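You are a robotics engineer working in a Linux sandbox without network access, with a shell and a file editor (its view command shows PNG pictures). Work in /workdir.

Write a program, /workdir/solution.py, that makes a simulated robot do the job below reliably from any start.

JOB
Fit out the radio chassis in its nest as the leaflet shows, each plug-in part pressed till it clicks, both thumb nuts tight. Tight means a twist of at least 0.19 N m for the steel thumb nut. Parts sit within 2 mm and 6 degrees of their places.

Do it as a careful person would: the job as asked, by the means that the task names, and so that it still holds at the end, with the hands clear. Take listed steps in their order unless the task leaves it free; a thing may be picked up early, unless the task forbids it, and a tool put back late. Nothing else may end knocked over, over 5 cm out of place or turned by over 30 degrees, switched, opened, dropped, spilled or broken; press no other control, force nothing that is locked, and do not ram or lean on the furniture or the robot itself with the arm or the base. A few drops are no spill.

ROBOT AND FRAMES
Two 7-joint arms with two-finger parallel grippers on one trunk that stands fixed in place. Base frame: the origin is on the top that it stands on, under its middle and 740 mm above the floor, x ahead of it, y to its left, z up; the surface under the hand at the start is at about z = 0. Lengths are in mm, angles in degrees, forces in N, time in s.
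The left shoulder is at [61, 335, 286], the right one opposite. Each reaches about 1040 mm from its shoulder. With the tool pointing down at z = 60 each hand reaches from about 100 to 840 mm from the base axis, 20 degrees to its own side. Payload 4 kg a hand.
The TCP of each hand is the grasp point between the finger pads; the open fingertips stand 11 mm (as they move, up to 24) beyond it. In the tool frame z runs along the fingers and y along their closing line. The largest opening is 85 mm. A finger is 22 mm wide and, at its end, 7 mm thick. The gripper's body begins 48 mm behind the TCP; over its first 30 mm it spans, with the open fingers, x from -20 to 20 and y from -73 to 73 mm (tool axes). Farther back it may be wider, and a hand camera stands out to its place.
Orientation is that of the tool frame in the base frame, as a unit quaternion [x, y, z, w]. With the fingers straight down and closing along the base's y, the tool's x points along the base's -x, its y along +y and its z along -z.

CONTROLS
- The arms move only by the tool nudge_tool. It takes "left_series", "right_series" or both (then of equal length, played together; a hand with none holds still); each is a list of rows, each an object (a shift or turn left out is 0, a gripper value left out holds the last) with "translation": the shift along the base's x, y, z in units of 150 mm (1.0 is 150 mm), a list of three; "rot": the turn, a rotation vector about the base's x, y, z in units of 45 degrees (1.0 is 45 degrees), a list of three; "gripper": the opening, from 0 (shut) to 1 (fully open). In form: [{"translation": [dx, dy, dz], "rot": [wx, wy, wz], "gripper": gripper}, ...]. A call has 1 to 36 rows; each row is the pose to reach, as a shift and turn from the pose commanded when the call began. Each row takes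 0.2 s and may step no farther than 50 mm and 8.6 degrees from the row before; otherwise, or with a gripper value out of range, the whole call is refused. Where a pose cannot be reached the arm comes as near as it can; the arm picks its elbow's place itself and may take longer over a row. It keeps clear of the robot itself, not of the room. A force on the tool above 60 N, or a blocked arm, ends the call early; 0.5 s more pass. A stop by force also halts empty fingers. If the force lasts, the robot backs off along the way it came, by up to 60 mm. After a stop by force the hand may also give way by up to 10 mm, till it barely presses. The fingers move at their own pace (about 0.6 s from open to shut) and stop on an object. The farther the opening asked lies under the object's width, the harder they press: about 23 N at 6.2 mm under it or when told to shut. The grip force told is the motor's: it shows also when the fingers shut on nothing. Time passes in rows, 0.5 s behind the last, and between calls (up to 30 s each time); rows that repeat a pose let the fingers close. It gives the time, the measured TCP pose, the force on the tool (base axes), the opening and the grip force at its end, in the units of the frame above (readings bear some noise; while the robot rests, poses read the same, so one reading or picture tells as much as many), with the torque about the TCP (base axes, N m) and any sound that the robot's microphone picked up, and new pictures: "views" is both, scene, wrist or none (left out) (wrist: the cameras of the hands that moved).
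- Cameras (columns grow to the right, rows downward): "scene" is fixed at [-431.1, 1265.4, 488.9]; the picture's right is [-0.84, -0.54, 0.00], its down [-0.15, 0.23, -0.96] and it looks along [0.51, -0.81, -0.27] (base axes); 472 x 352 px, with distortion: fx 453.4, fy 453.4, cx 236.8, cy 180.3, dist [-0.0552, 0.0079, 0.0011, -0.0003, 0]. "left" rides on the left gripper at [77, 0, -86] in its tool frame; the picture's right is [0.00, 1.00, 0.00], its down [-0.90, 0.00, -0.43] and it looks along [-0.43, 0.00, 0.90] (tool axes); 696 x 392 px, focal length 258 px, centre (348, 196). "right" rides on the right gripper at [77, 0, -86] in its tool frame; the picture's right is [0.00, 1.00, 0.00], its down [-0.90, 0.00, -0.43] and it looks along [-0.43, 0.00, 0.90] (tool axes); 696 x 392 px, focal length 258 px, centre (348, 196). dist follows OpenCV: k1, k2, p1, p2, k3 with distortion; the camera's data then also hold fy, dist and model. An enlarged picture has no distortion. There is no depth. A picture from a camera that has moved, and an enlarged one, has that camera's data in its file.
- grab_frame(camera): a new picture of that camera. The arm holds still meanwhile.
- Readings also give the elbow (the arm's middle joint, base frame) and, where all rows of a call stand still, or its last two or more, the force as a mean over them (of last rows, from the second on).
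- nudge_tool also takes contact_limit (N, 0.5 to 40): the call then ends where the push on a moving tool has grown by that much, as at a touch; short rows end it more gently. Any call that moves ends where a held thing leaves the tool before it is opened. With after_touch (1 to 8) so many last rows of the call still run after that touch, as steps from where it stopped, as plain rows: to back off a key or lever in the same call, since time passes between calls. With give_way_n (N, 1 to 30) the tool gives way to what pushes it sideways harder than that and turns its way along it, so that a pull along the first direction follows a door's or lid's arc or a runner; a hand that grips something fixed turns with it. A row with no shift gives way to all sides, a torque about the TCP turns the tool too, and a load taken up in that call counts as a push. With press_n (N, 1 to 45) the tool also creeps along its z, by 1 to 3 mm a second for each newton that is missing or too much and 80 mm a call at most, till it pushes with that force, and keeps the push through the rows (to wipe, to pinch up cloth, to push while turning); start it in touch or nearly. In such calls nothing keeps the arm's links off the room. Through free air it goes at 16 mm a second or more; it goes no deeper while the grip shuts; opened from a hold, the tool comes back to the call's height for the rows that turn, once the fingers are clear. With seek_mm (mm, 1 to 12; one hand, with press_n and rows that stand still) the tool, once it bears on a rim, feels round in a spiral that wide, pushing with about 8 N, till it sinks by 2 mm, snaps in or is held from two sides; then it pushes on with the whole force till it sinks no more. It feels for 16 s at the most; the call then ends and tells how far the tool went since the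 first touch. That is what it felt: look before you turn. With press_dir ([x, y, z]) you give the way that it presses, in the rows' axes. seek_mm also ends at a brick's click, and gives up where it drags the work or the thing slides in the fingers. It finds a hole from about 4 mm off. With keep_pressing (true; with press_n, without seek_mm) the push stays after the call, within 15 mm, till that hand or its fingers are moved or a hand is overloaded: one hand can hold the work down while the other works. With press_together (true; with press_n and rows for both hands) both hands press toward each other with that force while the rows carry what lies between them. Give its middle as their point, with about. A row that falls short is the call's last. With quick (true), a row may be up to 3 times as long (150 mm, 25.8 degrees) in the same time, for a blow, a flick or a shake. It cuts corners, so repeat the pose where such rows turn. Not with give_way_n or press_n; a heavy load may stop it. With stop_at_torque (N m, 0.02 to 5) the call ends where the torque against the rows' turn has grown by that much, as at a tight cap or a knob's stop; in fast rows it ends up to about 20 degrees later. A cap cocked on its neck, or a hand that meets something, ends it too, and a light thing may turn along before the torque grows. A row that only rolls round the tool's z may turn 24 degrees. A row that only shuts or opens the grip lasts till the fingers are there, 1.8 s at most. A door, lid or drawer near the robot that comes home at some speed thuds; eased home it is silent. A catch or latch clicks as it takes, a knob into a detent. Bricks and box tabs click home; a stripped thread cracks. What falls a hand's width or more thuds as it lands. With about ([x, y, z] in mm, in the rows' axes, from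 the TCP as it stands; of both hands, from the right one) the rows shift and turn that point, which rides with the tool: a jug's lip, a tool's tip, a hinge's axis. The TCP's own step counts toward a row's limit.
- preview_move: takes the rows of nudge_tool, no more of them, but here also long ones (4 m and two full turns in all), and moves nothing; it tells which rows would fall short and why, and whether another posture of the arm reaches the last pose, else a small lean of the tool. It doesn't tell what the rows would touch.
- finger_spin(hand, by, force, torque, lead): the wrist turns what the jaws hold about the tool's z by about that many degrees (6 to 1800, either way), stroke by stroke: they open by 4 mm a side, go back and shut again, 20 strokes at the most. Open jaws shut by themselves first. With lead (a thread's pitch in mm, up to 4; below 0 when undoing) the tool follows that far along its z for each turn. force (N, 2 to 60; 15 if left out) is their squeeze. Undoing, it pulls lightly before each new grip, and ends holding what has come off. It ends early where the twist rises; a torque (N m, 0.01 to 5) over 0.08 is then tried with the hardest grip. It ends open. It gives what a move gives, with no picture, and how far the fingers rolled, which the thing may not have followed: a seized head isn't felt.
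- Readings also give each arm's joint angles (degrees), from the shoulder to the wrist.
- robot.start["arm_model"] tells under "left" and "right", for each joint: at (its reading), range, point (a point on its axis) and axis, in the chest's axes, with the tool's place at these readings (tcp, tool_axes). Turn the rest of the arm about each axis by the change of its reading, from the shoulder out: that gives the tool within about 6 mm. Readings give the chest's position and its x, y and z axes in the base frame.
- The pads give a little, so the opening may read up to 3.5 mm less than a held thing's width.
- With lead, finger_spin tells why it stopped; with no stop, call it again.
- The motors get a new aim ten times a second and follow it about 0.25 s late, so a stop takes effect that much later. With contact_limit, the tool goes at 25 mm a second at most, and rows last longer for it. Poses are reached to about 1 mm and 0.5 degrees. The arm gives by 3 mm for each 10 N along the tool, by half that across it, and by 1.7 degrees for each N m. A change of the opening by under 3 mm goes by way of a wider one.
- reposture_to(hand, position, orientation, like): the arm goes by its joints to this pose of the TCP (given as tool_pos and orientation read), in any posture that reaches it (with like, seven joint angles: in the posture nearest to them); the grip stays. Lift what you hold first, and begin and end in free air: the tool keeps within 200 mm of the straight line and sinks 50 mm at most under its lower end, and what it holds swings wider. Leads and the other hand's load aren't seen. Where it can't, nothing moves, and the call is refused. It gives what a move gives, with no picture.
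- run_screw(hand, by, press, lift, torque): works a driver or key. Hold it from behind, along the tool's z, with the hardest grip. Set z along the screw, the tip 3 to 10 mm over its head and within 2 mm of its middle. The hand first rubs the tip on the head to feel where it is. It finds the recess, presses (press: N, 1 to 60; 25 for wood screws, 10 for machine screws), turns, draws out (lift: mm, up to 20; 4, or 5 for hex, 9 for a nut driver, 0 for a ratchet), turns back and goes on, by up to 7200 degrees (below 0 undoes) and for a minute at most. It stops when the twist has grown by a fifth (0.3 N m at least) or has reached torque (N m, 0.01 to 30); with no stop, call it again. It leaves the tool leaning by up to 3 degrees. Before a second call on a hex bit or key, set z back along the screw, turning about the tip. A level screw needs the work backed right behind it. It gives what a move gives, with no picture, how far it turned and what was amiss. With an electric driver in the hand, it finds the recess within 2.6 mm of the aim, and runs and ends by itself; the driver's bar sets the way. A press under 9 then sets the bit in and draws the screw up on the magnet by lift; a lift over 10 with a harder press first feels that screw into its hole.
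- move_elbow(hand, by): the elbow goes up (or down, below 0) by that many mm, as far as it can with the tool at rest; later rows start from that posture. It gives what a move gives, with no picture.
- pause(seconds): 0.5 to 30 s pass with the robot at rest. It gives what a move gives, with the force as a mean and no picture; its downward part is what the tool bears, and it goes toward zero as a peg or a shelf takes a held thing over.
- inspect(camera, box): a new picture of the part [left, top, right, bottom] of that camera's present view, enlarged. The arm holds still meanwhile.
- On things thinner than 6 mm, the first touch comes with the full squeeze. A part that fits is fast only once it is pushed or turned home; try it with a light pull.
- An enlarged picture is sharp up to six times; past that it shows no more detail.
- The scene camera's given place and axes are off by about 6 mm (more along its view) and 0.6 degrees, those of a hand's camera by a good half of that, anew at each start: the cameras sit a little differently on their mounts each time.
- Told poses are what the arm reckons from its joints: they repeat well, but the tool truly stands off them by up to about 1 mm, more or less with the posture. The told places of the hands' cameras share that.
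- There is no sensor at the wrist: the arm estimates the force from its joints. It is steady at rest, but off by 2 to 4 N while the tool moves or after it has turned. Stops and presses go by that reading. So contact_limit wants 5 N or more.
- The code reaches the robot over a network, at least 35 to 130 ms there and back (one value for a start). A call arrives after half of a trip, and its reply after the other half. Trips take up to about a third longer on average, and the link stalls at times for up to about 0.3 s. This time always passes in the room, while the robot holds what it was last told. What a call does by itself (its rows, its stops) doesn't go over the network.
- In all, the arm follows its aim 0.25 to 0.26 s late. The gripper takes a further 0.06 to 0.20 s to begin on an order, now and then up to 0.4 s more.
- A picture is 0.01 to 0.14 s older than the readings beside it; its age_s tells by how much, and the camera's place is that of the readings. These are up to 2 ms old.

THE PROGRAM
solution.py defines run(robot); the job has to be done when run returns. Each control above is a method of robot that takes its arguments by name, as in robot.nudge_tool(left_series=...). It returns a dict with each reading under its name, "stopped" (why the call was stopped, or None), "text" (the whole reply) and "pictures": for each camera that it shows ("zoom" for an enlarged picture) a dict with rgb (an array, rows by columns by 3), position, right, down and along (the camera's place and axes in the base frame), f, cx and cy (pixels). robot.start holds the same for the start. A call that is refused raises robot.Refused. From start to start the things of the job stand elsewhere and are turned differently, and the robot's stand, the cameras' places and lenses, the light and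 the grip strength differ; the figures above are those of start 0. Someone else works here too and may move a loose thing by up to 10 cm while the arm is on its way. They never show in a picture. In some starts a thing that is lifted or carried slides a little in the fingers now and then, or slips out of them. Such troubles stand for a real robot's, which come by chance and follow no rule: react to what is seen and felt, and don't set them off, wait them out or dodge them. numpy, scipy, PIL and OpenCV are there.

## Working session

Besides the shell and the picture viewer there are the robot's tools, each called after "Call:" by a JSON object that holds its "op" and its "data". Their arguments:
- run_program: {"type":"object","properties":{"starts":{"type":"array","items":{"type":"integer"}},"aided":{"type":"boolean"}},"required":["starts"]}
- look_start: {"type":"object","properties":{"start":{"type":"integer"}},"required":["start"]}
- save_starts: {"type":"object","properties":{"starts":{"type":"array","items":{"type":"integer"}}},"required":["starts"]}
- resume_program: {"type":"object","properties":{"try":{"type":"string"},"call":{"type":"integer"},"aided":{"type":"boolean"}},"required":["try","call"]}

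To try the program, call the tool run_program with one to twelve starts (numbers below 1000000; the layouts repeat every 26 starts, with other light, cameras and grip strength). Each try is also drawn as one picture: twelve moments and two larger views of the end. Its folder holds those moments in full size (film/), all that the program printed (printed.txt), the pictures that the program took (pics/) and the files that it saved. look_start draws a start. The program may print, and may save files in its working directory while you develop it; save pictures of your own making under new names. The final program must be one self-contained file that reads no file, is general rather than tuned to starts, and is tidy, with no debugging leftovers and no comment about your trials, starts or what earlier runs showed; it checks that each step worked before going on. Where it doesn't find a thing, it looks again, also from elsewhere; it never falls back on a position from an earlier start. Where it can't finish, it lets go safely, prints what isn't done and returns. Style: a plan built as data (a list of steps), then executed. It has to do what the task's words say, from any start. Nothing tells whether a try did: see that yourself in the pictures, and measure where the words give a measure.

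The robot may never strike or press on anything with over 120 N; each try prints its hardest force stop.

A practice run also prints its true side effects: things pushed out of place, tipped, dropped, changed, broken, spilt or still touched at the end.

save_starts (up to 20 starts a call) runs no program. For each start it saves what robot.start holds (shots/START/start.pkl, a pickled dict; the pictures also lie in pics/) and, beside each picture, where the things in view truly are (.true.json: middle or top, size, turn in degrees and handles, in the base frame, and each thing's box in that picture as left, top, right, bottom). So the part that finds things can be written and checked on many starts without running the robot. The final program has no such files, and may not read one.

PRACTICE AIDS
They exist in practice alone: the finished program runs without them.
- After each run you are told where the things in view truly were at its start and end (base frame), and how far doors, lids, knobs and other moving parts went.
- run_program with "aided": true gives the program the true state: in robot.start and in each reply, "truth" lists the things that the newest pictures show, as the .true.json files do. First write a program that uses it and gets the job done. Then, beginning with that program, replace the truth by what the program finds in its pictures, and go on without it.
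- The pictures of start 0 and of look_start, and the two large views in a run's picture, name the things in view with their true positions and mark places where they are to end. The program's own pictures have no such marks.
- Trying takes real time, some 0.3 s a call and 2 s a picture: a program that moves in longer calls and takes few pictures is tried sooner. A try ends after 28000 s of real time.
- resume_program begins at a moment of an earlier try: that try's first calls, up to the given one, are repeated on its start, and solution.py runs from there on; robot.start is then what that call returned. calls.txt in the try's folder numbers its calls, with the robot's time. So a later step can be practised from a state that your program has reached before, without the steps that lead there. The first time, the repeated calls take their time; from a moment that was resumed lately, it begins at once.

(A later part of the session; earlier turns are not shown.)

```bash
cd /workdir && sed -n 820,1230p solution.py
```

```text
    nodes = np.array(nodes)[(clear >= needed).all(1)]
    way = way_through(nodes)
    if way is None and (found := explore(nodes, free)):
        way = way_through(np.vstack([nodes[:2], found]))
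    return way


def shortest_way(nodes, free, tolls):
    """The way from the first of some postures to the second, through any of the others at a toll; or None."""
    lengths = np.abs(nodes[:, None] - nodes[None])
    lengths = lengths.max(2) + 0.3 * lengths[..., :6].sum(2) + (30 + tolls) * (1 - np.eye(len(nodes)))
    queue, reached = [(0.0, 0.0, (0,))], set()
    for _ in range(4000):
        if not queue:
            break
        _, length, path = heapq.heappop(queue)
        if path[-1] in reached or len(path) > 1 and not free(*nodes[list(path[-2:])]):
            continue
        if path[-1] == 1:
            return nodes[list(path[1:])]
        reached.add(path[-1])
        for k in set(range(len(nodes))) - reached:
            heapq.heappush(queue, (length + lengths[path[-1], k] + lengths[k, 1], length + lengths[path[-1], k], path + (k,)))
    return None


def explore(nodes, free):
    """Grows random trees from the first two of some postures toward the others; gives a chain that joins them, or None."""
    chance, trees = np.random.default_rng(0), ([[nodes[0]]], [[nodes[1]]])

    def grow(tree, target):
        chain = tree[np.abs(np.array([chain[-1] for chain in tree]) - target).dot([1, 1, 1, 1, 0.5, 0.5, 0.2]).argmin()]
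        for joints in np.linspace(chain[-1], target, 2 + int(np.abs(target - chain[-1]).max() / 15))[1:]:
            if not free(chain[-1], joints):
                return None
            chain = chain + [joints]
            tree.append(chain)
        return chain

    for _ in range(1500):
        small, large = sorted(trees, key=len)
        middle = nodes[chance.integers(len(nodes))] if chance.random() < 0.5 else small[chance.integers(len(small))][-1]
        count = len(small)
        grow(small, np.clip(middle + chance.normal(0, 30, 7), JOINT_LOW + 3, JOINT_HIGH - 3))
        if len(small) > count and (chain := grow(large, small[-1][-1])):
            return chain + small[-1]
    return None


def travel_price(start, end):
    return 0.02 * np.abs(start - end).max()


# ---------------------------------------------------------------- grasps and transfers

@dataclass(eq=False)
class Grasp:
    """The tool's pose in a thing's frame, the thing's width between the fingers, and which way up it is put down."""
    pose: np.ndarray
    width: float
    up: np.ndarray
    price: float = 0.0
    play: float = 12.0      # by how much the fingers open wider than the thing


def grasp_from_above(kind, turn, pitch, lowest):
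    """The grasp on an upright thing, turned about its axis and pitched about the fingers' closing line."""
    x, y, length, width, _, high = kind.blocks[-1]
    width = length if turn % 180 else width
    tips = max(kind.tips, lowest + 1.5 + 11 * abs(np.sin(np.radians(pitch))))
    middle = (high - tips) / 2
    pose = at(x, y, tips + middle * np.cos(np.radians(pitch)), turn) @ DOWN @ pose_of(turn=pitch * Y)
    return Grasp(pose @ at(z=middle - fingertip(width)), width, Z, 0.2 * abs(pitch) + 0.005 * pitch ** 2)


def grasps_across(kind, closing, approach, ups):
    """Grasps along a direction in the thing, first those that get most hold while the fingertips clear the bench in two rests."""
    x, y, length, width, low, high = kind.blocks[-1]
    middle, across = np.array([x, y, (low + high) / 2]), np.cross(closing, approach)
    half = np.array([length, 3 if kind.round else width, high - low]) / 2
    face = np.array(list(itertools.product(*[[0] if closing[k] else np.linspace(-h, h, 21) for k, h in enumerate(half)])))
    tips = np.array([a * across + b * approach for a in np.arange(-14, 14.1) for b in np.arange(-14, 16.1, 0.5)])
    clear = np.all([(middle + tips + end * across) @ up >= (kind.hull @ up).min() + 1.3 for end in (11, -11) for up in ups], 0)
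    beside, behind = (face @ across)[None] - (tips @ across)[:, None], (tips @ approach)[:, None] - (face @ approach)[None]
    hold = clear * ((abs(beside) < 11) & (behind > 0) & (behind < 20)).mean(1) - 0.002 * np.linalg.norm(tips, axis=1)
    width, turned = 2 * half @ abs(closing), np.eye(4)
    turned[:3, :3] = np.stack([across, closing, approach], 1)
    for k in np.argsort(-hold, kind="stable"):
        yield Grasp(shifted(turned, middle + tips[k] - fingertip(width) * approach), width, ups[1], 1 / max(0.001, hold[k]))


def level_grasps(kind, up, pitches):
    """For each closing line and pitch, the grasps with which a thing can be put down with that direction up."""
    closings = [s * axis for axis in ((X,) if kind.round else (X, Y, Z)) for s in (1, -1) if axis @ up == 0]
    return [grasps_across(kind, closing, apply(pose_of(turn=pitch * closing), -up), (up, up)) for closing in closings for pitch in pitches]


def shifting_grasps(kind, up):
    """Grasps for putting a thing down elsewhere, the same way up."""
    pitches = (0, 10, -10, 20, -20, 30, -30, 40, -40, 50, -50)
    if up[2] == 1:
        turns = range(0, 360, 180 if kind.size[0] > 60 else min(90, kind.symmetry))
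        return [grasp_from_above(kind, turn, pitch, kind.rim if kind.size[0] > 60 else 0.5) for pitch in pitches for turn in turns]
    grasps = map(next, level_grasps(kind, up, pitches[:7]))
    return [replace(grasp, price=grasp.price + 0.3 * tilt_of(kind.resting(up) @ grasp.pose)) for grasp in grasps]


def righting_grasps(kind, up):
    """Grasps for turning a fallen thing upright, or from its head onto its side; the camera must stay off the bench."""
    after = Y if up[2] == -1 else Z
    axis, angle, grasps = unit(np.cross(up, after)), np.degrees(np.arccos(up @ after)), []
    for share, side in itertools.product((0.3, 0.4, 0.5, 0.6, 0.7), (1, -1)):
        grasp = next(grasps_across(kind, side * axis, apply(pose_of(turn=share * angle * axis), -up), (up, after)))
        camera_up = [grasp.pose[:3, 0] @ way for way in (up, after)]
        if min(camera_up) > -0.72:
            grasps.append(replace(grasp, price=grasp.price + 20 * abs(share - 0.55) + 12 * (camera_up[0] < 0)))
    return grasps


def rescuing_grasps(kind, pose, space):
    """Grasps for a thing that lies anyhow among others, with room for the fingers between them."""
    up, grasps = kind.up_at(pose), []
    for options in level_grasps(kind, up, (0, 15, -15, 30, -30, 45, -45)):
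        firm = list(itertools.takewhile(lambda grasp: grasp.price < 12, options))[::5]
        for spin, play in itertools.product(range(0, 180, 30) if kind.period(up) == 30 else [0], (12, 8, 5)):
            spun = (replace(grasp, pose=at(yaw=spin) @ grasp.pose, play=play) for grasp in firm)
            for grasp in spun:
                tool = pose @ grasp.pose
                if tilt_of(tool) > 50 or abs(tool[2, 1]) > 0.6:
                    break
                if space.distance(apply(tool, finger_points(grasp.width, grasp.width + play))).min() > 0.8:
                    tilts = tilt_of(tool) + tilt_of(kind.resting(up) @ grasp.pose)
                    grasps.append(replace(grasp, price=3 * grasp.price + 0.1 * (12 - play) ** 2 + 0.2 * tilts + 10 * abs(tool[2, 1])))
                    break
    return grasps


def way_in(tool):
    """The pose from which the open fingers go down on both sides of a thing."""
    return shifted(tool, 22 * unit(Z - tool[:3, 1] * tool[2, 1]))


@dataclass(eq=False)
class Transfer:
    """How one arm takes a thing and brings it to a goal: its place in the chassis if final, else one on the bench."""
    cost: float
    thing: Thing = None
    start: np.ndarray = None
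    grasp: Grasp = None
    take: Station = None
    goal: np.ndarray = None
    leave: Station = None
    final: bool = False


IMPOSSIBLE = Transfer(np.inf)


def cheapest(transfers):
    return min([IMPOSSIBLE, *transfers], key=lambda transfer: transfer.cost)


class Planner:
    """Chooses the arm, the grasp and the postures for moving one thing."""

    def __init__(self, room, thing, shunned, postures):
        self.thing, self.kind, self.shunned, self.postures = thing, thing.kind, shunned, postures
        self.space, self.sight = Space(room.solids(without=thing)), Space(room.uprights()[-2:])
        self.fittings = []

    def station(self, side, poses, opening):
        station = station_for(side, poses, hand_balls(opening), self.space)
        if station:
            station.cost += sum(25 * np.exp(-(np.abs(other.joints[0] - station.joints[0]).max() / 20) ** 2)
                                for other in self.shunned if other.side == side)
        return station

    def taking(self, side, pose, grasp):
        """The station for a take: the poses to look from, to pause in, to grip in and to lift to."""
        tool = pose @ grasp.pose
        look = tool @ at(z=-LOOK_BACK)
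        if self.sight.in_sight((look @ CAMERA)[:3, 3], apply(pose, self.kind.outer()[1::2] * [0.5, 0.5, 1])).all():
            lifted = shifted(look, (CARRY_HEIGHT + tool[2, 3] - look[2, 3]) * Z)
            station = self.station(side, [look, way_in(tool), tool, lifted], grasp.width + grasp.play)
            if station:
                station.cost += travel_price(self.postures[side], station.joints[0])
            return station

    def leaving(self, side, goal, grasp, spinning=False):
        """The station for putting down: the pose over the goal and the one at it, with room to turn a nut if need be."""
        tool = goal @ grasp.pose
        station = self.station(side, [shifted(tool, max(35, CARRY_HEIGHT - goal[2, 3]) * Z), tool], grasp.width + 6)
        if station and spinning:
            joints = [np.r_[station.joints[1, :6], roll] for roll in range(-180, 180, 15)]
            station.cost += 3 * max(0, 10 - self.space.clearance(body_balls(side, joints, station.hand[:5]))[:, ARM_BALLS:].min())
            station.cost += 0.2 * max(0, JOINT_SIGN[side][6] * station.joints[1, 6] - 50)
        return station

    def plan(self, goal, spinning, spots):
        """The best next transfer toward the goal, if need be by way of one of some free spots on the bench."""
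        kind, pose = self.kind, self.thing.pose
        for pitch, side in itertools.product((0,) if spinning else (0, 8, -8, 16, -16, 24, -24), SHOULDER):
            grasps = {turn: grasp_from_above(kind, turn, pitch, kind.rim) for turn in range(0, 360, min(180, kind.symmetry))}
            leaves = {turn: self.leaving(side, goal, grasp, spinning) for turn, grasp in grasps.items()}
            if any(leaves.values()):
                self.fittings.append((0.4 * abs(pitch) + 0.04 * pitch ** 2, side, goal, grasps, leaves))
        if not self.fittings:
            return IMPOSSIBLE
        up, best = kind.up_at(pose), IMPOSSIBLE
        if not self.thing.astray or len(kind.ups) == 1:
            best = self.next_lift(pose) if up[2] == 1 else self.way_round(righting_grasps(kind, up), spots, np.inf)
            if best.cost > (30 if best.final else 90):
                shifts = [replace(grasp, price=grasp.price + 20) for grasp in shifting_grasps(kind, up)]
                best = cheapest([best, self.way_round(shifts, spots, best.cost - 5)])
        if best is IMPOSSIBLE and len(kind.ups) > 1:
            best = self.way_round(rescuing_grasps(kind, pose, self.space), spots, np.inf)
        return best

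    def way_round(self, grasps, spots, worth):
        """A transfer to the bench that begins with either arm's easiest lift, if that costs less than it is worth."""
        lifts = sorted((self.easiest_lift(self.thing.pose, grasps, [side]) for side in SHOULDER), key=lambda lift: lift.cost)
        transfers = (self.via_bench(lift, spots) for lift in lifts if lift.cost < worth)
        return next((transfer for transfer in transfers if transfer.take), IMPOSSIBLE)

    def next_lift(self, pose):
        """The lift that rights the thing at that pose, or the transfer that fits it if it is upright."""
        if (up := self.kind.up_at(pose))[2] < 1:
            return self.easiest_lift(pose, righting_grasps(self.kind, up), SHOULDER)
        best = IMPOSSIBLE
        for price, side, goal, grasps, leaves in self.fittings:
            takes = {turn: self.taking(side, pose, grasp) for turn, grasp in grasps.items() if price < best.cost}
            for a, b in itertools.product(takes, leaves):
                if takes[a] and leaves[b] and (b - a) % self.kind.symmetry == 0:
                    cost = price + takes[a].cost + leaves[b].cost + travel_price(takes[a].joints[-1], leaves[b].joints[0])
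                    best = cheapest([best, Transfer(cost, self.thing, pose, grasps[a], takes[a], goal @ at(yaw=b - a), leaves[b], True)])
        return best

    def easiest_lift(self, pose, grasps, sides):
        best = IMPOSSIBLE
        likes = [pose @ at(yaw=turn) for turn in range(0, 360, self.kind.symmetry)] if pose[2, 2] < -0.9 and not self.thing.astray else [pose]
        for grasp, side, like in itertools.product(sorted(grasps, key=lambda grasp: grasp.price), sides, likes):
            take = grasp.price < best.cost and self.taking(side, like, grasp)
            if take:
                best = cheapest([best, Transfer(grasp.price + take.cost, self.thing, like, grasp, take)])
        return best

    def via_bench(self, lift, spots):
        """Ends a lift at the spot and turn from which the thing is easiest to take on."""
        best = IMPOSSIBLE
        for spot, yaw in itertools.product(spots, range(0, 360, 45)):
            rest = at(*spot[:2], 0, yaw) @ self.kind.resting(lift.grasp.up)
            leave = lift.cost < best.cost - 15 and self.leaving(lift.take.side, rest, lift.grasp)
            if leave and lift.cost + leave.cost < best.cost - 15:
                cost = lift.cost + leave.cost + travel_price(lift.take.joints[-1], leave.joints[0]) + self.next_lift(rest).cost
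                best = cheapest([best, replace(lift, cost=cost, goal=rest, leave=leave)])
        return best


# ---------------------------------------------------------------- finding things in pictures

def bench_tint(view):
    """The commonest warm colour on the surface in front of the robot."""
    places = view.on_plane(view.pixels()[::3, ::3], 0)
    tints = tint_of(view.soft[::3, ::3])[(abs(places[..., 0] - 280) < 280) & (abs(places[..., 1]) < 620)]
    tints = tints[(tints[:, 2] > 4.2) & (abs(tints[:, 1] + 0.33) < 0.23) & (abs(tints[:, 0] - 0.11) < 0.19)]
    if not len(tints):
        raise Trouble("the bench is not in view")
    groups = [np.linalg.norm(tints[:, :2] - tint[:2], axis=1) < 0.045 for tint in tints[::1 + len(tints) // 200]]
    return np.median(tints[max(groups, key=np.sum)], 0)


def bench_evidence(view, points):
    """1 where a point shows as bare bench, -1 where it shows as something else, 0 where it does not show."""
    pixels = view.project(points)
    return np.where(view.shows(pixels) & ((points - view.eye) @ view.pose[:3, 2] > 50), view.read(view.bare, pixels) * 2 - 1, 0)


def find_bench(views):
    """The bench's pose: the rectangle of its size that holds the most of its colour."""
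    line = np.arange(-1100, 1101, 10.0)
    grid = np.stack(np.meshgrid(line + 250, line, [0.0], indexing="ij"), -1)[:, :, 0]
    evidence = np.array([bench_evidence(view, grid) for view in views])
    bare = cv2.morphologyEx((evidence.max(0) > 0).astype(np.uint8), cv2.MORPH_OPEN, np.ones((3, 3)))
    worth = np.where(bare, 1, -0.5 * evidence.any(0)).astype(np.float32)
    found = []
    for yaw in np.arange(-80, 80.1, 0.5):
        turned = cv2.warpAffine(worth, cv2.getRotationMatrix2D((110, 110), -yaw, 1), worth.shape)
        sums = cv2.boxFilter(turned, -1, (BENCH_SIZE[::-1] // 10 + 1).astype(int), normalize=False, borderType=cv2.BORDER_CONSTANT)
        found.append((sums.max(), yaw, *line[list(np.unravel_index(sums.argmax(), sums.shape))]))
    _, yaw, x, y = max(found)
    return at(250, 0, 0, yaw) @ at(x, y)


def on_bench(bench, points, inset=0.0):
    return (np.abs(apply(inverse(bench), points)[..., :2]) < BENCH_SIZE / 2 - inset).all(-1)


def leaflet_shape():
    shape, face = Shape(8.0), unit((0, -264, 135))
    for a, b in zip(LEAFLET_SHEET, np.roll(LEAFLET_SHEET, 1, 0)):
        shape.line(a, b, face, unit((a + b) / 2 - LEAFLET_SHEET.mean(0)), -1)
    return shape


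LEAFLET, BENCH = leaflet_shape(), Shape(16.0).rect(0, 0, *BENCH_SIZE, 0, 1)


def find_leaflet(views, bench):
    """The leaflet's pose: where a sheet that faces the robot has bare bench just outside its edges alone."""
    edge, out = LEAFLET.rows[::2, :3], LEAFLET.rows[::2, 9:12]
    rings = np.stack([np.maximum(edge + 12 * out, [-999, -999, 0]) - 6 * Y, edge - 8 * out, edge - 30 * out])
    guesses = [bench @ at(*guess) for guess in itertools.product(range(180, 321, 8), range(-300, 301, 10), [0], range(-108, -71, 3))]
    batches = (np.array([apply(guess, rings) for guess in batch]) for batch in np.array_split(guesses, 40))
    scores = [sum((bench_evidence(view, points) > 0).sum(2) @ [1, -1, -1] for view in views) for points in batches]
    return guesses[np.concatenate(scores).argmax()]


def true_up(silhouettes, shape, pose):
    """The pose of the bench or the leaflet, fitted to the borders of the bare bench."""
    return refine(silhouettes, shape, pose, (10, 10, 0.01, 0.01, 0.01, 2), (24, 16, 10, 6))[0]


WHITE = (-0.07, 0.18)


def resemblance(tints, kind):
    """How like a kind's colour each tint is, from 0 to 1; glare weakens a colour but keeps its hue."""
    red, blue = np.subtract(kind.tint[:2], WHITE)
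    strength = np.hypot(red, blue)
    axes = at(yaw=np.degrees(np.arctan2(blue, red)))[:3, :3] / [0.085 + 0.28 * strength, 0.075 + 0.08 * strength, 0.42]
    return np.exp(-0.5 * (((tints - np.float32(kind.tint)) @ np.float32(axes)) ** 2).sum(-1))


def top_points(kind, pose):
    """Points spread over the upper face of a thing."""
    x, y, length, width, low, high = max(kind.blocks, key=lambda block: block[2] * block[3])
    half = np.array([length, width, high - low]) / 2
    up = np.abs(pose[2, :3]).argmax()
    lines = [np.linspace(-0.7, 0.7, 9) * half[k] if k != up else [np.sign(pose[2, k]) * half[k]] for k in range(3)]
    return apply(pose @ at(x, y, (low + high) / 2), list(itertools.product(*lines)))


def filled(view, kind, pose):
    """The share of a thing's top that shows in its colour; 0 if too little of it shows."""
    pixels = view.project(top_points(kind, pose))
    pixels = pixels[view.shows(pixels)]
    return ((resemblance(view.read(view.tints, pixels), kind) > 0.1) & ~view.read(view.bare, pixels)).mean() if len(pixels) > 40 else 0.0


def apartness(view, kind, pose):
    """From 0 to 1, how bare a narrow ring round a thing is; more of its own colour there counts most against it."""
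    points = apply(pose, kind.hull)
    ring = (view.cover(points, 5) > view.cover(points, 2)) & (view.hidden == 0)
    if not ring.any():
        return 0.0
    odd = ~view.bare[ring]
    return (1 - 0.6 * odd.mean()) * (1 - (odd & (resemblance(view.tints[ring], kind) > 0.3)).mean()) ** 3


def shown(view, kind, pose):
    return view.shows(view.outline(kind.shape_at(pose), pose)[1]).mean()


def settle(views, kind, pose, reach):
    """The exact pose of a thing that rests near a guess, and how well its edges fit there."""
    reaches = [r for r in (8, 5, 3, 2, 1.4, 1, 0.6, 0.4) if 0.8 / views[0].scale(pose[:3, 3]) <= r <= reach] or [reach]
    if kind is BOARD:
        return refine(views, kind.shape, pose, (5, 5, 6, 4, 4, 3), reaches)

    def place(x, _=None):
        return shifted(swung(pose, kind.middle(pose), x[2]), (x[0], x[1], 0))

    slack = (4, 4, 0.01 if kind.round and tilt_of(pose) < 10 else min(8, 400 / kind.size[0]))
    x, quality = fit(views, kind.shape_at(pose), place, slack, reaches)
    return place(x), quality


def judge(view, kind, guess, reach):
    """The (score, pose) for a thing near a guess: by its edges, its colour, and how well it shows."""
    pose, quality = settle([view], kind, guess, reach)
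    apart = 1.0 if kind is CHASSIS else apartness(view, kind, pose)
    return quality * np.sqrt(filled(view, kind, pose)) * min(1, shown(view, kind, pose) / 0.9) ** 2 * apart, pose


def could_be(view, kind, pixels):
    """Those of a patch's pixels that have a kind's colour, if the patch may well hold such a thing; or None."""
    length, width, height = kind.size
    alike = pixels[resemblance(view.read(view.tints, pixels), kind) > 0.15]
    area = view.scale(view.on_plane(pixels.mean(0), 0)) ** -2
    fits = len(alike) * area > 0.1 * length * width and len(pixels) * area < 12 * (length + height) * (width + height)
    return alike.tolist() if fits else None


def recognise(view, kind, blob, up=Z):
    """The best (score, pose) for a thing with that direction up within a patch, given as a layer of the picture."""
    pixels = np.argwhere(blob & ~view.bare & (view.hidden == 0))[:, ::-1]
    alike = len(pixels) and could_be(view, kind, pixels)
    if not alike:
        return 0.0, None
    rest = kind.resting(up)
    *sides, height = np.ptp(apply(rest, kind.hull), axis=0)
    places = view.on_plane(alike[::3], 0.8 * height)
    middle = np.median(places, 0)
    step = np.clip(max(sides) / 40, 1.5, 4)
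    radius = np.clip(np.percentile(np.linalg.norm(places - middle, axis=1), 95) - max(sides) / 4, 7 * step, 12 * step)
    yaws = [0] if kind.period(up) == 30 else np.arange(0, kind.period(up), min(10, np.degrees(2.5 * step / max(sides))))
    guesses = [at(*middle[:2], 6 if kind is BOARD else 0, yaw) @ rest for yaw in yaws]
    return best_of(judge(view, kind, guess, 2 * step) for guess in search([view], kind.shape_at(rest), guesses, radius, step)[:4])


def best_of(results):
```

```bash
cd /workdir && sed -n 1230,1680p solution.py
```

```text
def best_of(results):
    return max(results, key=lambda result: result[0])


def find_again(view, kind, pose):
    """The (score, pose) for a thing that should be at about that pose; of its like turns, the nearest."""
    up = kind.up_at(pose)
    results = []
    for reach in (2, 5):
        near, quality = settle([view], kind, pose, reach)
        results += [judge(view, kind, pose, reach), (0.7 * quality ** 2 * shown(view, kind, near), near)]
    score, found = recognise(view, kind, view.cover(apply(pose, kind.hull), 12) > 0, up)
    score, found = best_of(results + [(score - 0.08, found)])
    if kind.period(up) == 30:
        return score, shifted(pose, (found - pose)[:3, 3])
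    likes = [swung(found, kind.middle(found), turn) for turn in range(0, 360, kind.period(up))]
    return score, min(likes, key=lambda like: gap(like, pose)[1])


def markedness(views, kind, pose):
    """How much more a box's faces depart from their own colour where its marks should be than elsewhere."""
    half, marked, plain = np.array(kind.size) / 2, [], []
    for view, axis, side in itertools.product(views, range(3), (1, -1)):
        lines = [np.arange(1.6 - h, h - 1.5, 0.6) if k != axis else [side * h] for k, h in enumerate(half)]
        points = np.array(list(itertools.product(*lines))) + half * Z
        pixels = view.project(apply(pose, points))
        if side * pose[:3, axis] @ unit(view.eye - apply(pose, points.mean(0))) > 0.2 and view.shows(pixels).all():
            tints = view.read(view.tints, pixels)
            departure = np.linalg.norm(tints - np.median(tints, 0), axis=1)
            inside = Space([block_solid(np.eye(4), *mark) for mark in kind.marks]).distance(points) < 0
            marked += list(departure[inside])
            plain += list(departure[~inside])
    return np.mean(marked) - np.mean(plain) if marked else None


def study(views, kind, near, ups):
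    """The (quality, pose) for a thing near a point that views from several sides agree on."""
    region = near + corners(-np.ones(3), np.ones(3)) * (max(kind.size) / 2 + 4)
    found = [recognise(view, kind, view.cover(region, 0) > 0, up) for view in views for up in ups]
    fits = [settle(views, kind, pose, 3)[::-1] for score, pose in found if score > 0.15]
    quality, pose = best_of(fits + [(0.0, None)])
    if pose is None or len(ups) == 1 or not kind.marks:
        return quality, pose
    frame = at(*kind.middle(pose)[:2], 0, yaw_of(pose @ inverse(kind.resting(kind.up_at(pose)))))
    likes = [settle(views, kind, frame @ at(yaw=turn) @ kind.resting(up), 2)[::-1]
             for up in ups for turn in range(0, kind.symmetry if abs(up[2]) else 360, 90)]
    likes = [like for like in likes if like[0] > quality - 0.15]

    def credit(like):
        marks = markedness(views, kind, like[1])
        return 0.5 * like[0] + 0.02 * is_upright(like[1]) + (0.04 if marks is None else marks)

    return max(likes, key=credit)


def novelty(view, earlier):
    """Where a view shows a colour that the nearest of some earlier views did not have about that place."""
    if not earlier:
        return True
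    before = min(earlier, key=lambda other: np.linalg.norm(other.eye - view.eye))
    pixels = before.project(view.on_plane(view.pixels(), BOARD_LEVEL))
    low, high = (before.read(spread(before.tints, np.ones((5, 5))), pixels) for spread in (cv2.erode, cv2.dilate))
    return ~before.shows(pixels) | (np.maximum(low - view.tints, view.tints - high) > [0.06, 0.06, 0.12]).any(-1)


def stray_places(views, earlier, kind, middle, space):
    """Points in the free room round a place at which all views show a kind's colour anew, the likeliest first."""
    line = np.arange(-150, 151, 3.0)
    grid = np.stack(np.meshgrid(middle[0] + line, middle[1] + line, np.arange(1.5, 86, 3.0), indexing="ij"), -1)
    signs = []
    for view in views:
        pixels, alike = view.project(grid), np.minimum(1, 3 * resemblance(view.tints, kind)) * (~view.bare & novelty(view, earlier))
        signs.append(np.where(view.shows(pixels), view.read(alike, pixels), 0.5))
    agreed = np.mean(signs, 0) ** 3 * (np.max(signs, 0) > 0.5)
    for layer, points in zip(agreed, grid):
        layer[layer > 0.05] *= space.distance(points[layer > 0.05]) > 1.5
    density = gaussian_filter(agreed * (agreed > 0.05), np.median(kind.size) / 9, mode="constant")
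    peaks = (density == maximum_filter(density, (5, 5, 60))) & (density > 0.02)
    return grid[peaks][np.argsort(-density[peaks])]


def judge_astray(views, kind, guess, reach, space):
    """The (score, pose) for a thing that lies anyhow near a guess: by its edges, its colour and the room that is free for it."""
    def place(x, _=None):
        return guess @ at(z=kind.size[2] / 2) @ pose_of(x[:3], x[3:]) @ at(z=-kind.size[2] / 2)

    reaches = [r for r in (12, 8, 5, 3, 3, 2, 2, 1.4, 1, 0.6) if r <= reach]
    x, quality = fit(views, kind.fallen_shape or kind.shape, place, (5, 5, 5, 13, 13, 0.01 if kind.round else 13), reaches)
    pose = place(x)
    if kind.round:
        pose = pose @ at(yaw=np.degrees(np.arctan2(pose[2, 1], pose[2, 0])) - 90)
    body = block_solid(pose, *max(kind.blocks, key=lambda block: block[2] * block[3]))
    inner = apply(body.pose, np.array(list(itertools.product((-0.66, -0.22, 0.22, 0.66), repeat=3))) * body.half)
    pixels = [view.project(inner) for view in views]
    tints = np.vstack([view.read(view.tints, spots[view.shows(spots)]) for view, spots in zip(views, pixels)])
    alike = (resemblance(tints, kind) > 0.1).sum() / max(20, len(tints))
    return quality * np.sqrt(alike) * (space.distance(inner) > -1).mean() ** 2, pose


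def study_astray(views, kind, near, space, hunches=()):
    """The best (score, pose) for a thing that lies anyhow at about a point, by views from several sides; hunches are poses to try too."""
    size = max(kind.size)
    step, tick = max(2, size / 22), min(22, 2000 / size)
    leans = [pose_of(turn=k * tick * at(yaw=yaw)[:3, 0]) for k in range(int(40 / tick) + 1)
             for yaw in np.linspace(0, 360, max(1, 6 * k), endpoint=False)]
    turns = [lean @ at(yaw=yaw) @ kind.resting(up) for up in kind.ups if up[2] > -1 or kind.fallen_shape for lean in leans
             for yaw in ([0] if kind.period(up) == 30 else np.arange(0, kind.period(up), min(15, tick)))]
    guesses = [shifted(turn, near - kind.middle(turn)) for turn in turns]
    rises = [rise for rise in np.arange(-4, 3.1) * 2 * step if near[2] + rise > -step]
    guesses = search(views, kind.fallen_shape or kind.shape, guesses, 4 * step, step, rises)
    return best_of(judge_astray(views, kind, guess, 2.1 * step, space) for guess in [*hunches, *guesses[:16]])


def bench_layer(view, bench):
    """The part of the picture that lies within the bench's edges."""
    bare = view.bare & (view.hidden == 0) & on_bench(bench, view.on_plane(view.pixels(), 0), -10)
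    bare = cv2.morphologyEx(bare.astype(np.uint8), cv2.MORPH_OPEN, np.ones((5, 5)))
    layer = np.zeros_like(bare)
    if bare.any():
        cv2.fillConvexPoly(layer, cv2.convexHull(cv2.findNonZero(bare)), 1)
    return cv2.erode(layer, np.ones((5, 5))) > 0


def blobs(view, within):
    """Layers for the patches that are not bare bench, the largest first."""
    odd = cv2.morphologyEx((within & ~view.bare & (view.hidden == 0)).astype(np.uint8), cv2.MORPH_OPEN, np.ones((2, 2)))
    count, labels, stats, middles = cv2.connectedComponentsWithStats(cv2.morphologyEx(odd, cv2.MORPH_CLOSE, np.ones((3, 3))))
    areas = {k: stats[k, cv2.CC_STAT_AREA] / view.scale(view.on_plane(middles[k], 10)) ** 2 for k in range(1, count)}
    return [labels == k for k in sorted(areas, key=areas.get, reverse=True) if areas[k] > 60]


def steep(eye, points, angle=42):
    """Whether points are seen from no farther off the vertical than that."""
    return np.linalg.norm((points - eye)[..., :2], axis=-1) < eye[2] * np.tan(np.radians(angle))


def redness(views, point):
    """How red the pictures are round a point."""
    spots = point + np.array(list(itertools.product((-1.5, 0, 1.5), repeat=3)))
    return sum(view.read(view.tints, view.project(spots))[:, 0].max() for view in views if view.shows(view.project(point)))


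# ---------------------------------------------------------------- one arm

class Arm:
    """An arm with its gripper and camera. Its poses are given as its camera sees the room."""

    def __init__(self, robot, side):
        self.robot, self.side = robot, side
        self.mount = np.eye(4)      # how the camera sits off its told place
        self.offsets = []           # the tool's place by the camera's data less its reading
        self.bench = None           # the bench's tint in this camera
        self.chassis = None         # where this arm finds the chassis
        self.sounds = []
        self.refused = []           # the last moves by the joints that the robot would not make
        self.short = False          # whether the last shift went beyond the arm's reach
        self.load = None            # the thing in the fingers,
        self.held = None            # its pose in the tool frame,
        self.least_opening = 0.0    # and the opening under which it is gone
        self.read(robot.start)
        self.aim = self.reading

    def read(self, reply):
        self.reading = pose_of(reply[f"{self.side}_tool_pos"])
        self.reading[:3, :3] = Rotation.from_quat(reply[f"{self.side}_orientation"]).as_matrix()
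        self.joints = np.array(reply[f"{self.side}_joint angles"], float)
        self.opening = reply[f"{self.side}_grip_width"]
        self.stopped = reply["stopped"]
        self.sounds += re.findall(r"snap|click|pop|thud", " ".join(re.findall(r"heard:.*", reply["text"])))

    def call(self, control, **arguments):
        try:
            reply = getattr(self.robot, control)(**arguments)
        except self.robot.Refused as refusal:
            raise Blocked(f"the robot refused a move: {refusal}") from None
        self.read(reply)
        return reply

    @property
    def bias(self):
        return np.mean(self.offsets[-6:], 0) if self.offsets else np.zeros(3)

    @property
    def pose(self):
        return shifted(self.reading, self.bias)

    @property
    def commanded(self):
        return shifted(self.aim, self.bias)

    @property
    def dropped(self):
        return self.load is not None and self.opening < self.least_opening

    @property
    def clicked(self):
        """Whether a part has been heard to latch, and not to come loose since."""
        return [sound for sound in self.sounds if sound != "thud"][-1:] in (["snap"], ["click"])

    def arrived(self, goal, aimed):
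        """Whether the tool has come to its goal, at which the robot may still be aimed; raises if the load is gone."""
        def near():
            distance, angle = gap(self.reading, goal)
            return distance < 2.5 and angle < 2.5

        stopped = self.stopped
        if "left the tool" in (stopped or "") or not stopped and not near():
            self.rest()
        self.aim, self.stopped = goal if not stopped and (aimed or near()) else self.reading, stopped
        if self.dropped:
            raise Trouble(f"the {self.load.kind.name} slipped out of the fingers")
        return not stopped and near()

    def swing(self, pose, joints):
        """Goes to a pose by the joints."""
        goal = shifted(pose, -self.bias)
        try:
            self.call("reposture_to", hand=self.side, position=goal[:3, 3].tolist(),
                      orientation=Rotation.from_matrix(goal[:3, :3]).as_quat().tolist(), like=joints.tolist())
        except Blocked:
            self.refused = self.refused[-7:] + [np.array([self.joints, joints])]
            raise
        if not self.arrived(goal, False) and (self.stopped or not self.shift(pose, 25)):
            raise Blocked(f"the arm did not reach its posture: {self.stopped}")

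    def shift(self, pose, step, opening=None, **limits):
        """Goes straight to a pose, in rows of that length; tells whether it got there."""
        goal = shifted(pose, -self.bias)
        way, turn = goal[:3, 3] - self.aim[:3, 3], turn_of(goal @ inverse(self.aim))
        count = int(np.clip(np.ceil(max(np.linalg.norm(way) / step, np.linalg.norm(turn) / 6)), 1, 35))
        rows = [{"translation": (way * share / 150).tolist(), "rot": (turn * share / 45).tolist()}
                for share in [*np.arange(1, count + 1) / count, 1]]
        if opening is not None:
            rows[0]["gripper"] = opening / 85
        reply = self.call("nudge_tool", **{f"{self.side}_series": rows}, **limits)
        self.short = "out of reach" in reply["text"]
        return self.arrived(goal, not self.short)

    def move(self, pose, step=25.0):
        if not self.shift(pose, step) and (self.stopped or not self.shift(pose, step)):
            raise Blocked(f"the hand did not reach its place: {self.stopped}")

    def rise(self, height):
        """Goes straight up by that much, or as far as it can."""
        pose = shifted(self.commanded, height * Z)
        if not self.shift(pose, 25):
            self.shift(pose, 25)

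    def push(self, pose, force, step):
        """Goes straight down to a pose till it meets that force; tells whether it met anything."""
        if self.shift(pose, step, contact_limit=force):
            return False
        if self.stopped:
            self.aim = shifted(pose, [-self.bias[0], -self.bias[1], self.reading[2, 3] - pose[2, 3]])
        elif self.short:
            raise Blocked("the hand cannot go down far enough")
        return True

    def feel(self, pose, force, step):
        """Like push, but a stop counts only when it comes twice at one height."""
        height = np.inf
        while self.push(pose, force, step):
            if self.reading[2, 3] > height - 0.8:
                return True
            height = self.reading[2, 3]
        return False

    def grip(self, opening):
        self.call("nudge_tool", **{f"{self.side}_series": [{"gripper": opening / 85}] * 3})

    def rest(self):
        self.call("pause", seconds=0.5)

    def picture(self, points=None):
        """A view from the camera, enlarged to some points if they are given, with the fingers marked."""
        if points is None:
            picture = self.robot.grab_frame(camera=self.side)["pictures"][self.side]
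        else:
            local = apply(inverse(self.pose @ CAMERA @ self.mount), points)
            pixels = (PICTURE / 2 + FOCAL_LENGTH * local[:, :2] / np.maximum(local[:, 2:], 10)).clip(0, PICTURE)
            box = np.r_[np.minimum(pixels.min(0), PICTURE - 16), np.maximum(pixels.max(0), pixels.min(0) + 16).clip(0, PICTURE)]
            picture = self.robot.inspect(camera=self.side, box=box.tolist())["pictures"]["zoom"]
        view = View(picture, self.mount)
        self.offsets.append((view.told @ inverse(CAMERA))[:3, 3] - self.reading[:3, 3])
        self.hide_fingers(view)
        return view

    def hide_fingers(self, view):
        tool, tip, half = view.told @ inverse(CAMERA), fingertip(self.opening), self.opening / 2
        for s in (1, -1):
            view.hide(apply(tool, corners((-11.5, s * (half + 0.5), tip - 40), (11.5, s * (half + 9), tip))), 0.5)
            view.hide(apply(tool, corners((-20, s * (half - 3), tip - 75), (20, s * (half + 32), tip - 38))), 1)
            view.hide(apply(tool, corners((-20, 0, -90), (20, s * (half + 25), -46))), 1)

    def balls(self):
        return body_balls(self.side, self.joints, hand_balls(self.opening))[0]

    def carrying(self):
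        """The hand with its load, as balls in the tool frame."""
        hand = hand_balls(self.opening)
        if not self.load:
            return hand
        length, width, _ = self.load.kind.size
        foot = [(x, y, 4) for x in np.linspace(-length / 2, length / 2, 2 + length // 20)
                for y in np.linspace(-width / 2, width / 2, 2 + width // 20)]
        return np.vstack([hand, np.c_[apply(self.held, foot), np.full(len(foot), 4)]])


# ---------------------------------------------------------------- both arms in the room: moving and looking

SURVEY_HEIGHT = 340.0
POSSIBLE, LIKELY, SURE, CLEAR = 0.3, 0.42, 0.6, 0.7     # scores for how well a thing shows in pictures
AGREED, ASTRAY = 0.34, 0.47     # the least scores in views from all round: at rest on the bench, or lying anyhow


class Cell:
    """The robot in its room: brings the arms about safely and keeps track of where things are."""

    def __init__(self, robot):
        self.arms = {side: Arm(robot, side) for side in SHOULDER}
        self.shunned = []           # the stations that have led to trouble
        self.disturbed = set()      # the kinds of which a thing may have fallen over
        self.mistaken = []          # the kinds and places that a closer look has ruled out
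        self.last_place = None      # where a thing was last lost
        self.hints = []             # the scores, kinds and places of things that were seen too faintly since then
        self.chassis = None
        self.chassis_views = []     # how the chassis looked with nothing but the board in it
        views = [self.start_view(name, picture) for name, picture in robot.start["pictures"].items()]
        silhouettes = [view.silhouette() for view in views]
        bench = true_up(silhouettes, BENCH, find_bench(views))
        self.room = Room(bench, true_up(silhouettes, LEAFLET, find_leaflet(views, bench)))
        grid = [(x, y, 0) for x in range(-380, 381, 20) for y in range(-580, 581, 20)]
        cells = apply(bench, grid)
        near = np.min([np.linalg.norm((cells - shoulder)[:, :2], axis=1) for shoulder in SHOULDER.values()], 0) < 850
        self.cells = cells[near & (Space(self.room.uprights()).distance(cells + 10 * Z) > 0)]
        self.seen_bare = np.zeros(len(self.cells), bool)
        self.outlooks = [(side, pose, self.covered_from(pose)) for side, pose in self.outlook_poses()
                         if joints_for(side, pose) is not None]
        self.silhouettes = []       # the wide views by which the bench and the leaflet are placed

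    def start_view(self, name, picture):
        view = View(picture)
        if name in self.arms:
            self.arms[name].hide_fingers(view)
        self.hide_robot(view, name)
        bench = bench_tint(view)
        if name in self.arms:
            self.arms[name].bench = bench
        return view.compare(bench)

    def hide_robot(self, view, camera):
        for side, arm in self.arms.items():
            for solid in ball_solids(arm.balls()[:ARM_BALLS if side == camera else None]):
                view.hide(solid.points(), 8)
        for solid in TRUNK:
            view.hide(np.maximum(solid.points(), [-np.inf, -np.inf, 0]), 5)

    def other(self, arm):
        return next(other for other in self.arms.values() if other is not arm)

    # moving

    def travel(self, station):
        """Brings an arm to the first pose of a station; if the robot refuses, by other ways with more room."""
        arm = self.arms[station.side]
        for berth, margin in ((50, 15), (100, 25), (200, 30)):
            try:
                self.follow(arm, self.clear_way(arm, station, berth, margin)[:-1])
                arm.swing(station.poses[0], station.joints[0])
                return arm
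            except Blocked as trouble:
                if arm.stopped or berth == 200:
                    raise

    @contextlib.contextmanager
    def working_at(self, station):
        """Travels to a station, and shuns it from then on if the arm is blocked on the way or there."""
        try:
            yield self.travel(station)
        except Blocked:
            self.shunned.append(station)
            raise

    def clear_way(self, arm, station, berth, margin):
        """Postures that lead to a station, after the other arm has made that much room."""
        other, solids = self.other(arm), self.room.solids(without=arm.load)
        way = route(arm, station.joints[0], Space(solids), margin)
        if way is not None:
            track = np.vstack([sweep(a, b)[::2] for a, b in zip([arm.joints, *way], way)] + [station.joints])
            self.give_way(other, body_balls(arm.side, track, arm.carrying()).reshape(-1, 4), berth)
            way = route(arm, station.joints[0], Space(solids + ball_solids(other.balls(), 10)), margin)
        if way is None:
            raise Blocked("there is no free way for the arm")
        return way

    @staticmethod
    def follow(arm, way):
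        for joints in way:
            arm.swing(links(arm.side, joints)[2][0], joints)

    def give_way(self, arm, needed, berth):
        """Takes an idle arm to a posture on its own side, that far or more from some balls, unless it is there already."""
        hand = arm.carrying()

        def room_left(joints):
            balls = body_balls(arm.side, joints, hand)[0]
            return (cdist(balls[:, :3], needed[:, :3]) - balls[:, 3:] - needed[:, 3]).min()

        def worth(joints):
            tool = links(arm.side, joints)[2][0, :3, 3]
            aside = min(500, np.linalg.norm((tool - self.room.bench[:3, 3])[:2])) + 0.3 * tool[2]
            return min(berth + 40, room_left(joints)) + 0.1 * aside - 0.1 * np.abs(joints - arm.joints).max()

        now = room_left(arm.joints)
        if now > berth:
            return
        space = Space(self.room.solids() + ball_solids(self.other(arm).balls(), 10))
        places = [joints for joints in waypoints(arm.side, {np.clip(arm.joints[6], -100, 100)})
                  if -125 < joints[0] < 50 and links(arm.side, joints)[2][0, 2, 3] > 200 and room_left(joints) > now + 8
                  and space.clearance(body_balls(arm.side, joints, hand)).min() > 15]
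        for joints in sorted(places, key=worth, reverse=True)[:4]:
            way = route(arm, joints, space)
            if way is not None:
                return self.follow(arm, way)

    # looking

    def glance(self, arm, points=None):
        """A view with its tints, in which the robot is marked as of no use."""
        view = arm.picture(points)
        self.hide_robot(view, arm.side)
        return view.compare(arm.bench)

    def look(self, arm, points=None, without=None):
        """A view in which the robot, the leaflet and the known things but one are marked as of no use."""
        view = self.glance(arm, points)
        if points is None and arm.pose[2, 3] > 250 and len(self.silhouettes) < 14:
            self.silhouettes.append(view.silhouette())
            self.room.bench = true_up(self.silhouettes, BENCH, self.room.bench)
            self.room.leaflet = true_up(self.silhouettes, LEAFLET, self.room.leaflet)
        view.hide(apply(self.room.leaflet, np.vstack([LEAFLET_SHEET, LEAFLET_SHEET[:2] * [1, -1, 0]])), 4)
        for thing in self.room.things:
            if thing is not without:
                self.hide_thing(view, thing)
        if without and not without.fitted:
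            view.hidden[view.cover(apply(without.pose, without.kind.outer()), 3) > 0] = 0
            arm.hide_fingers(view)
        return view

    @staticmethod
    def hide_thing(view, thing):
```

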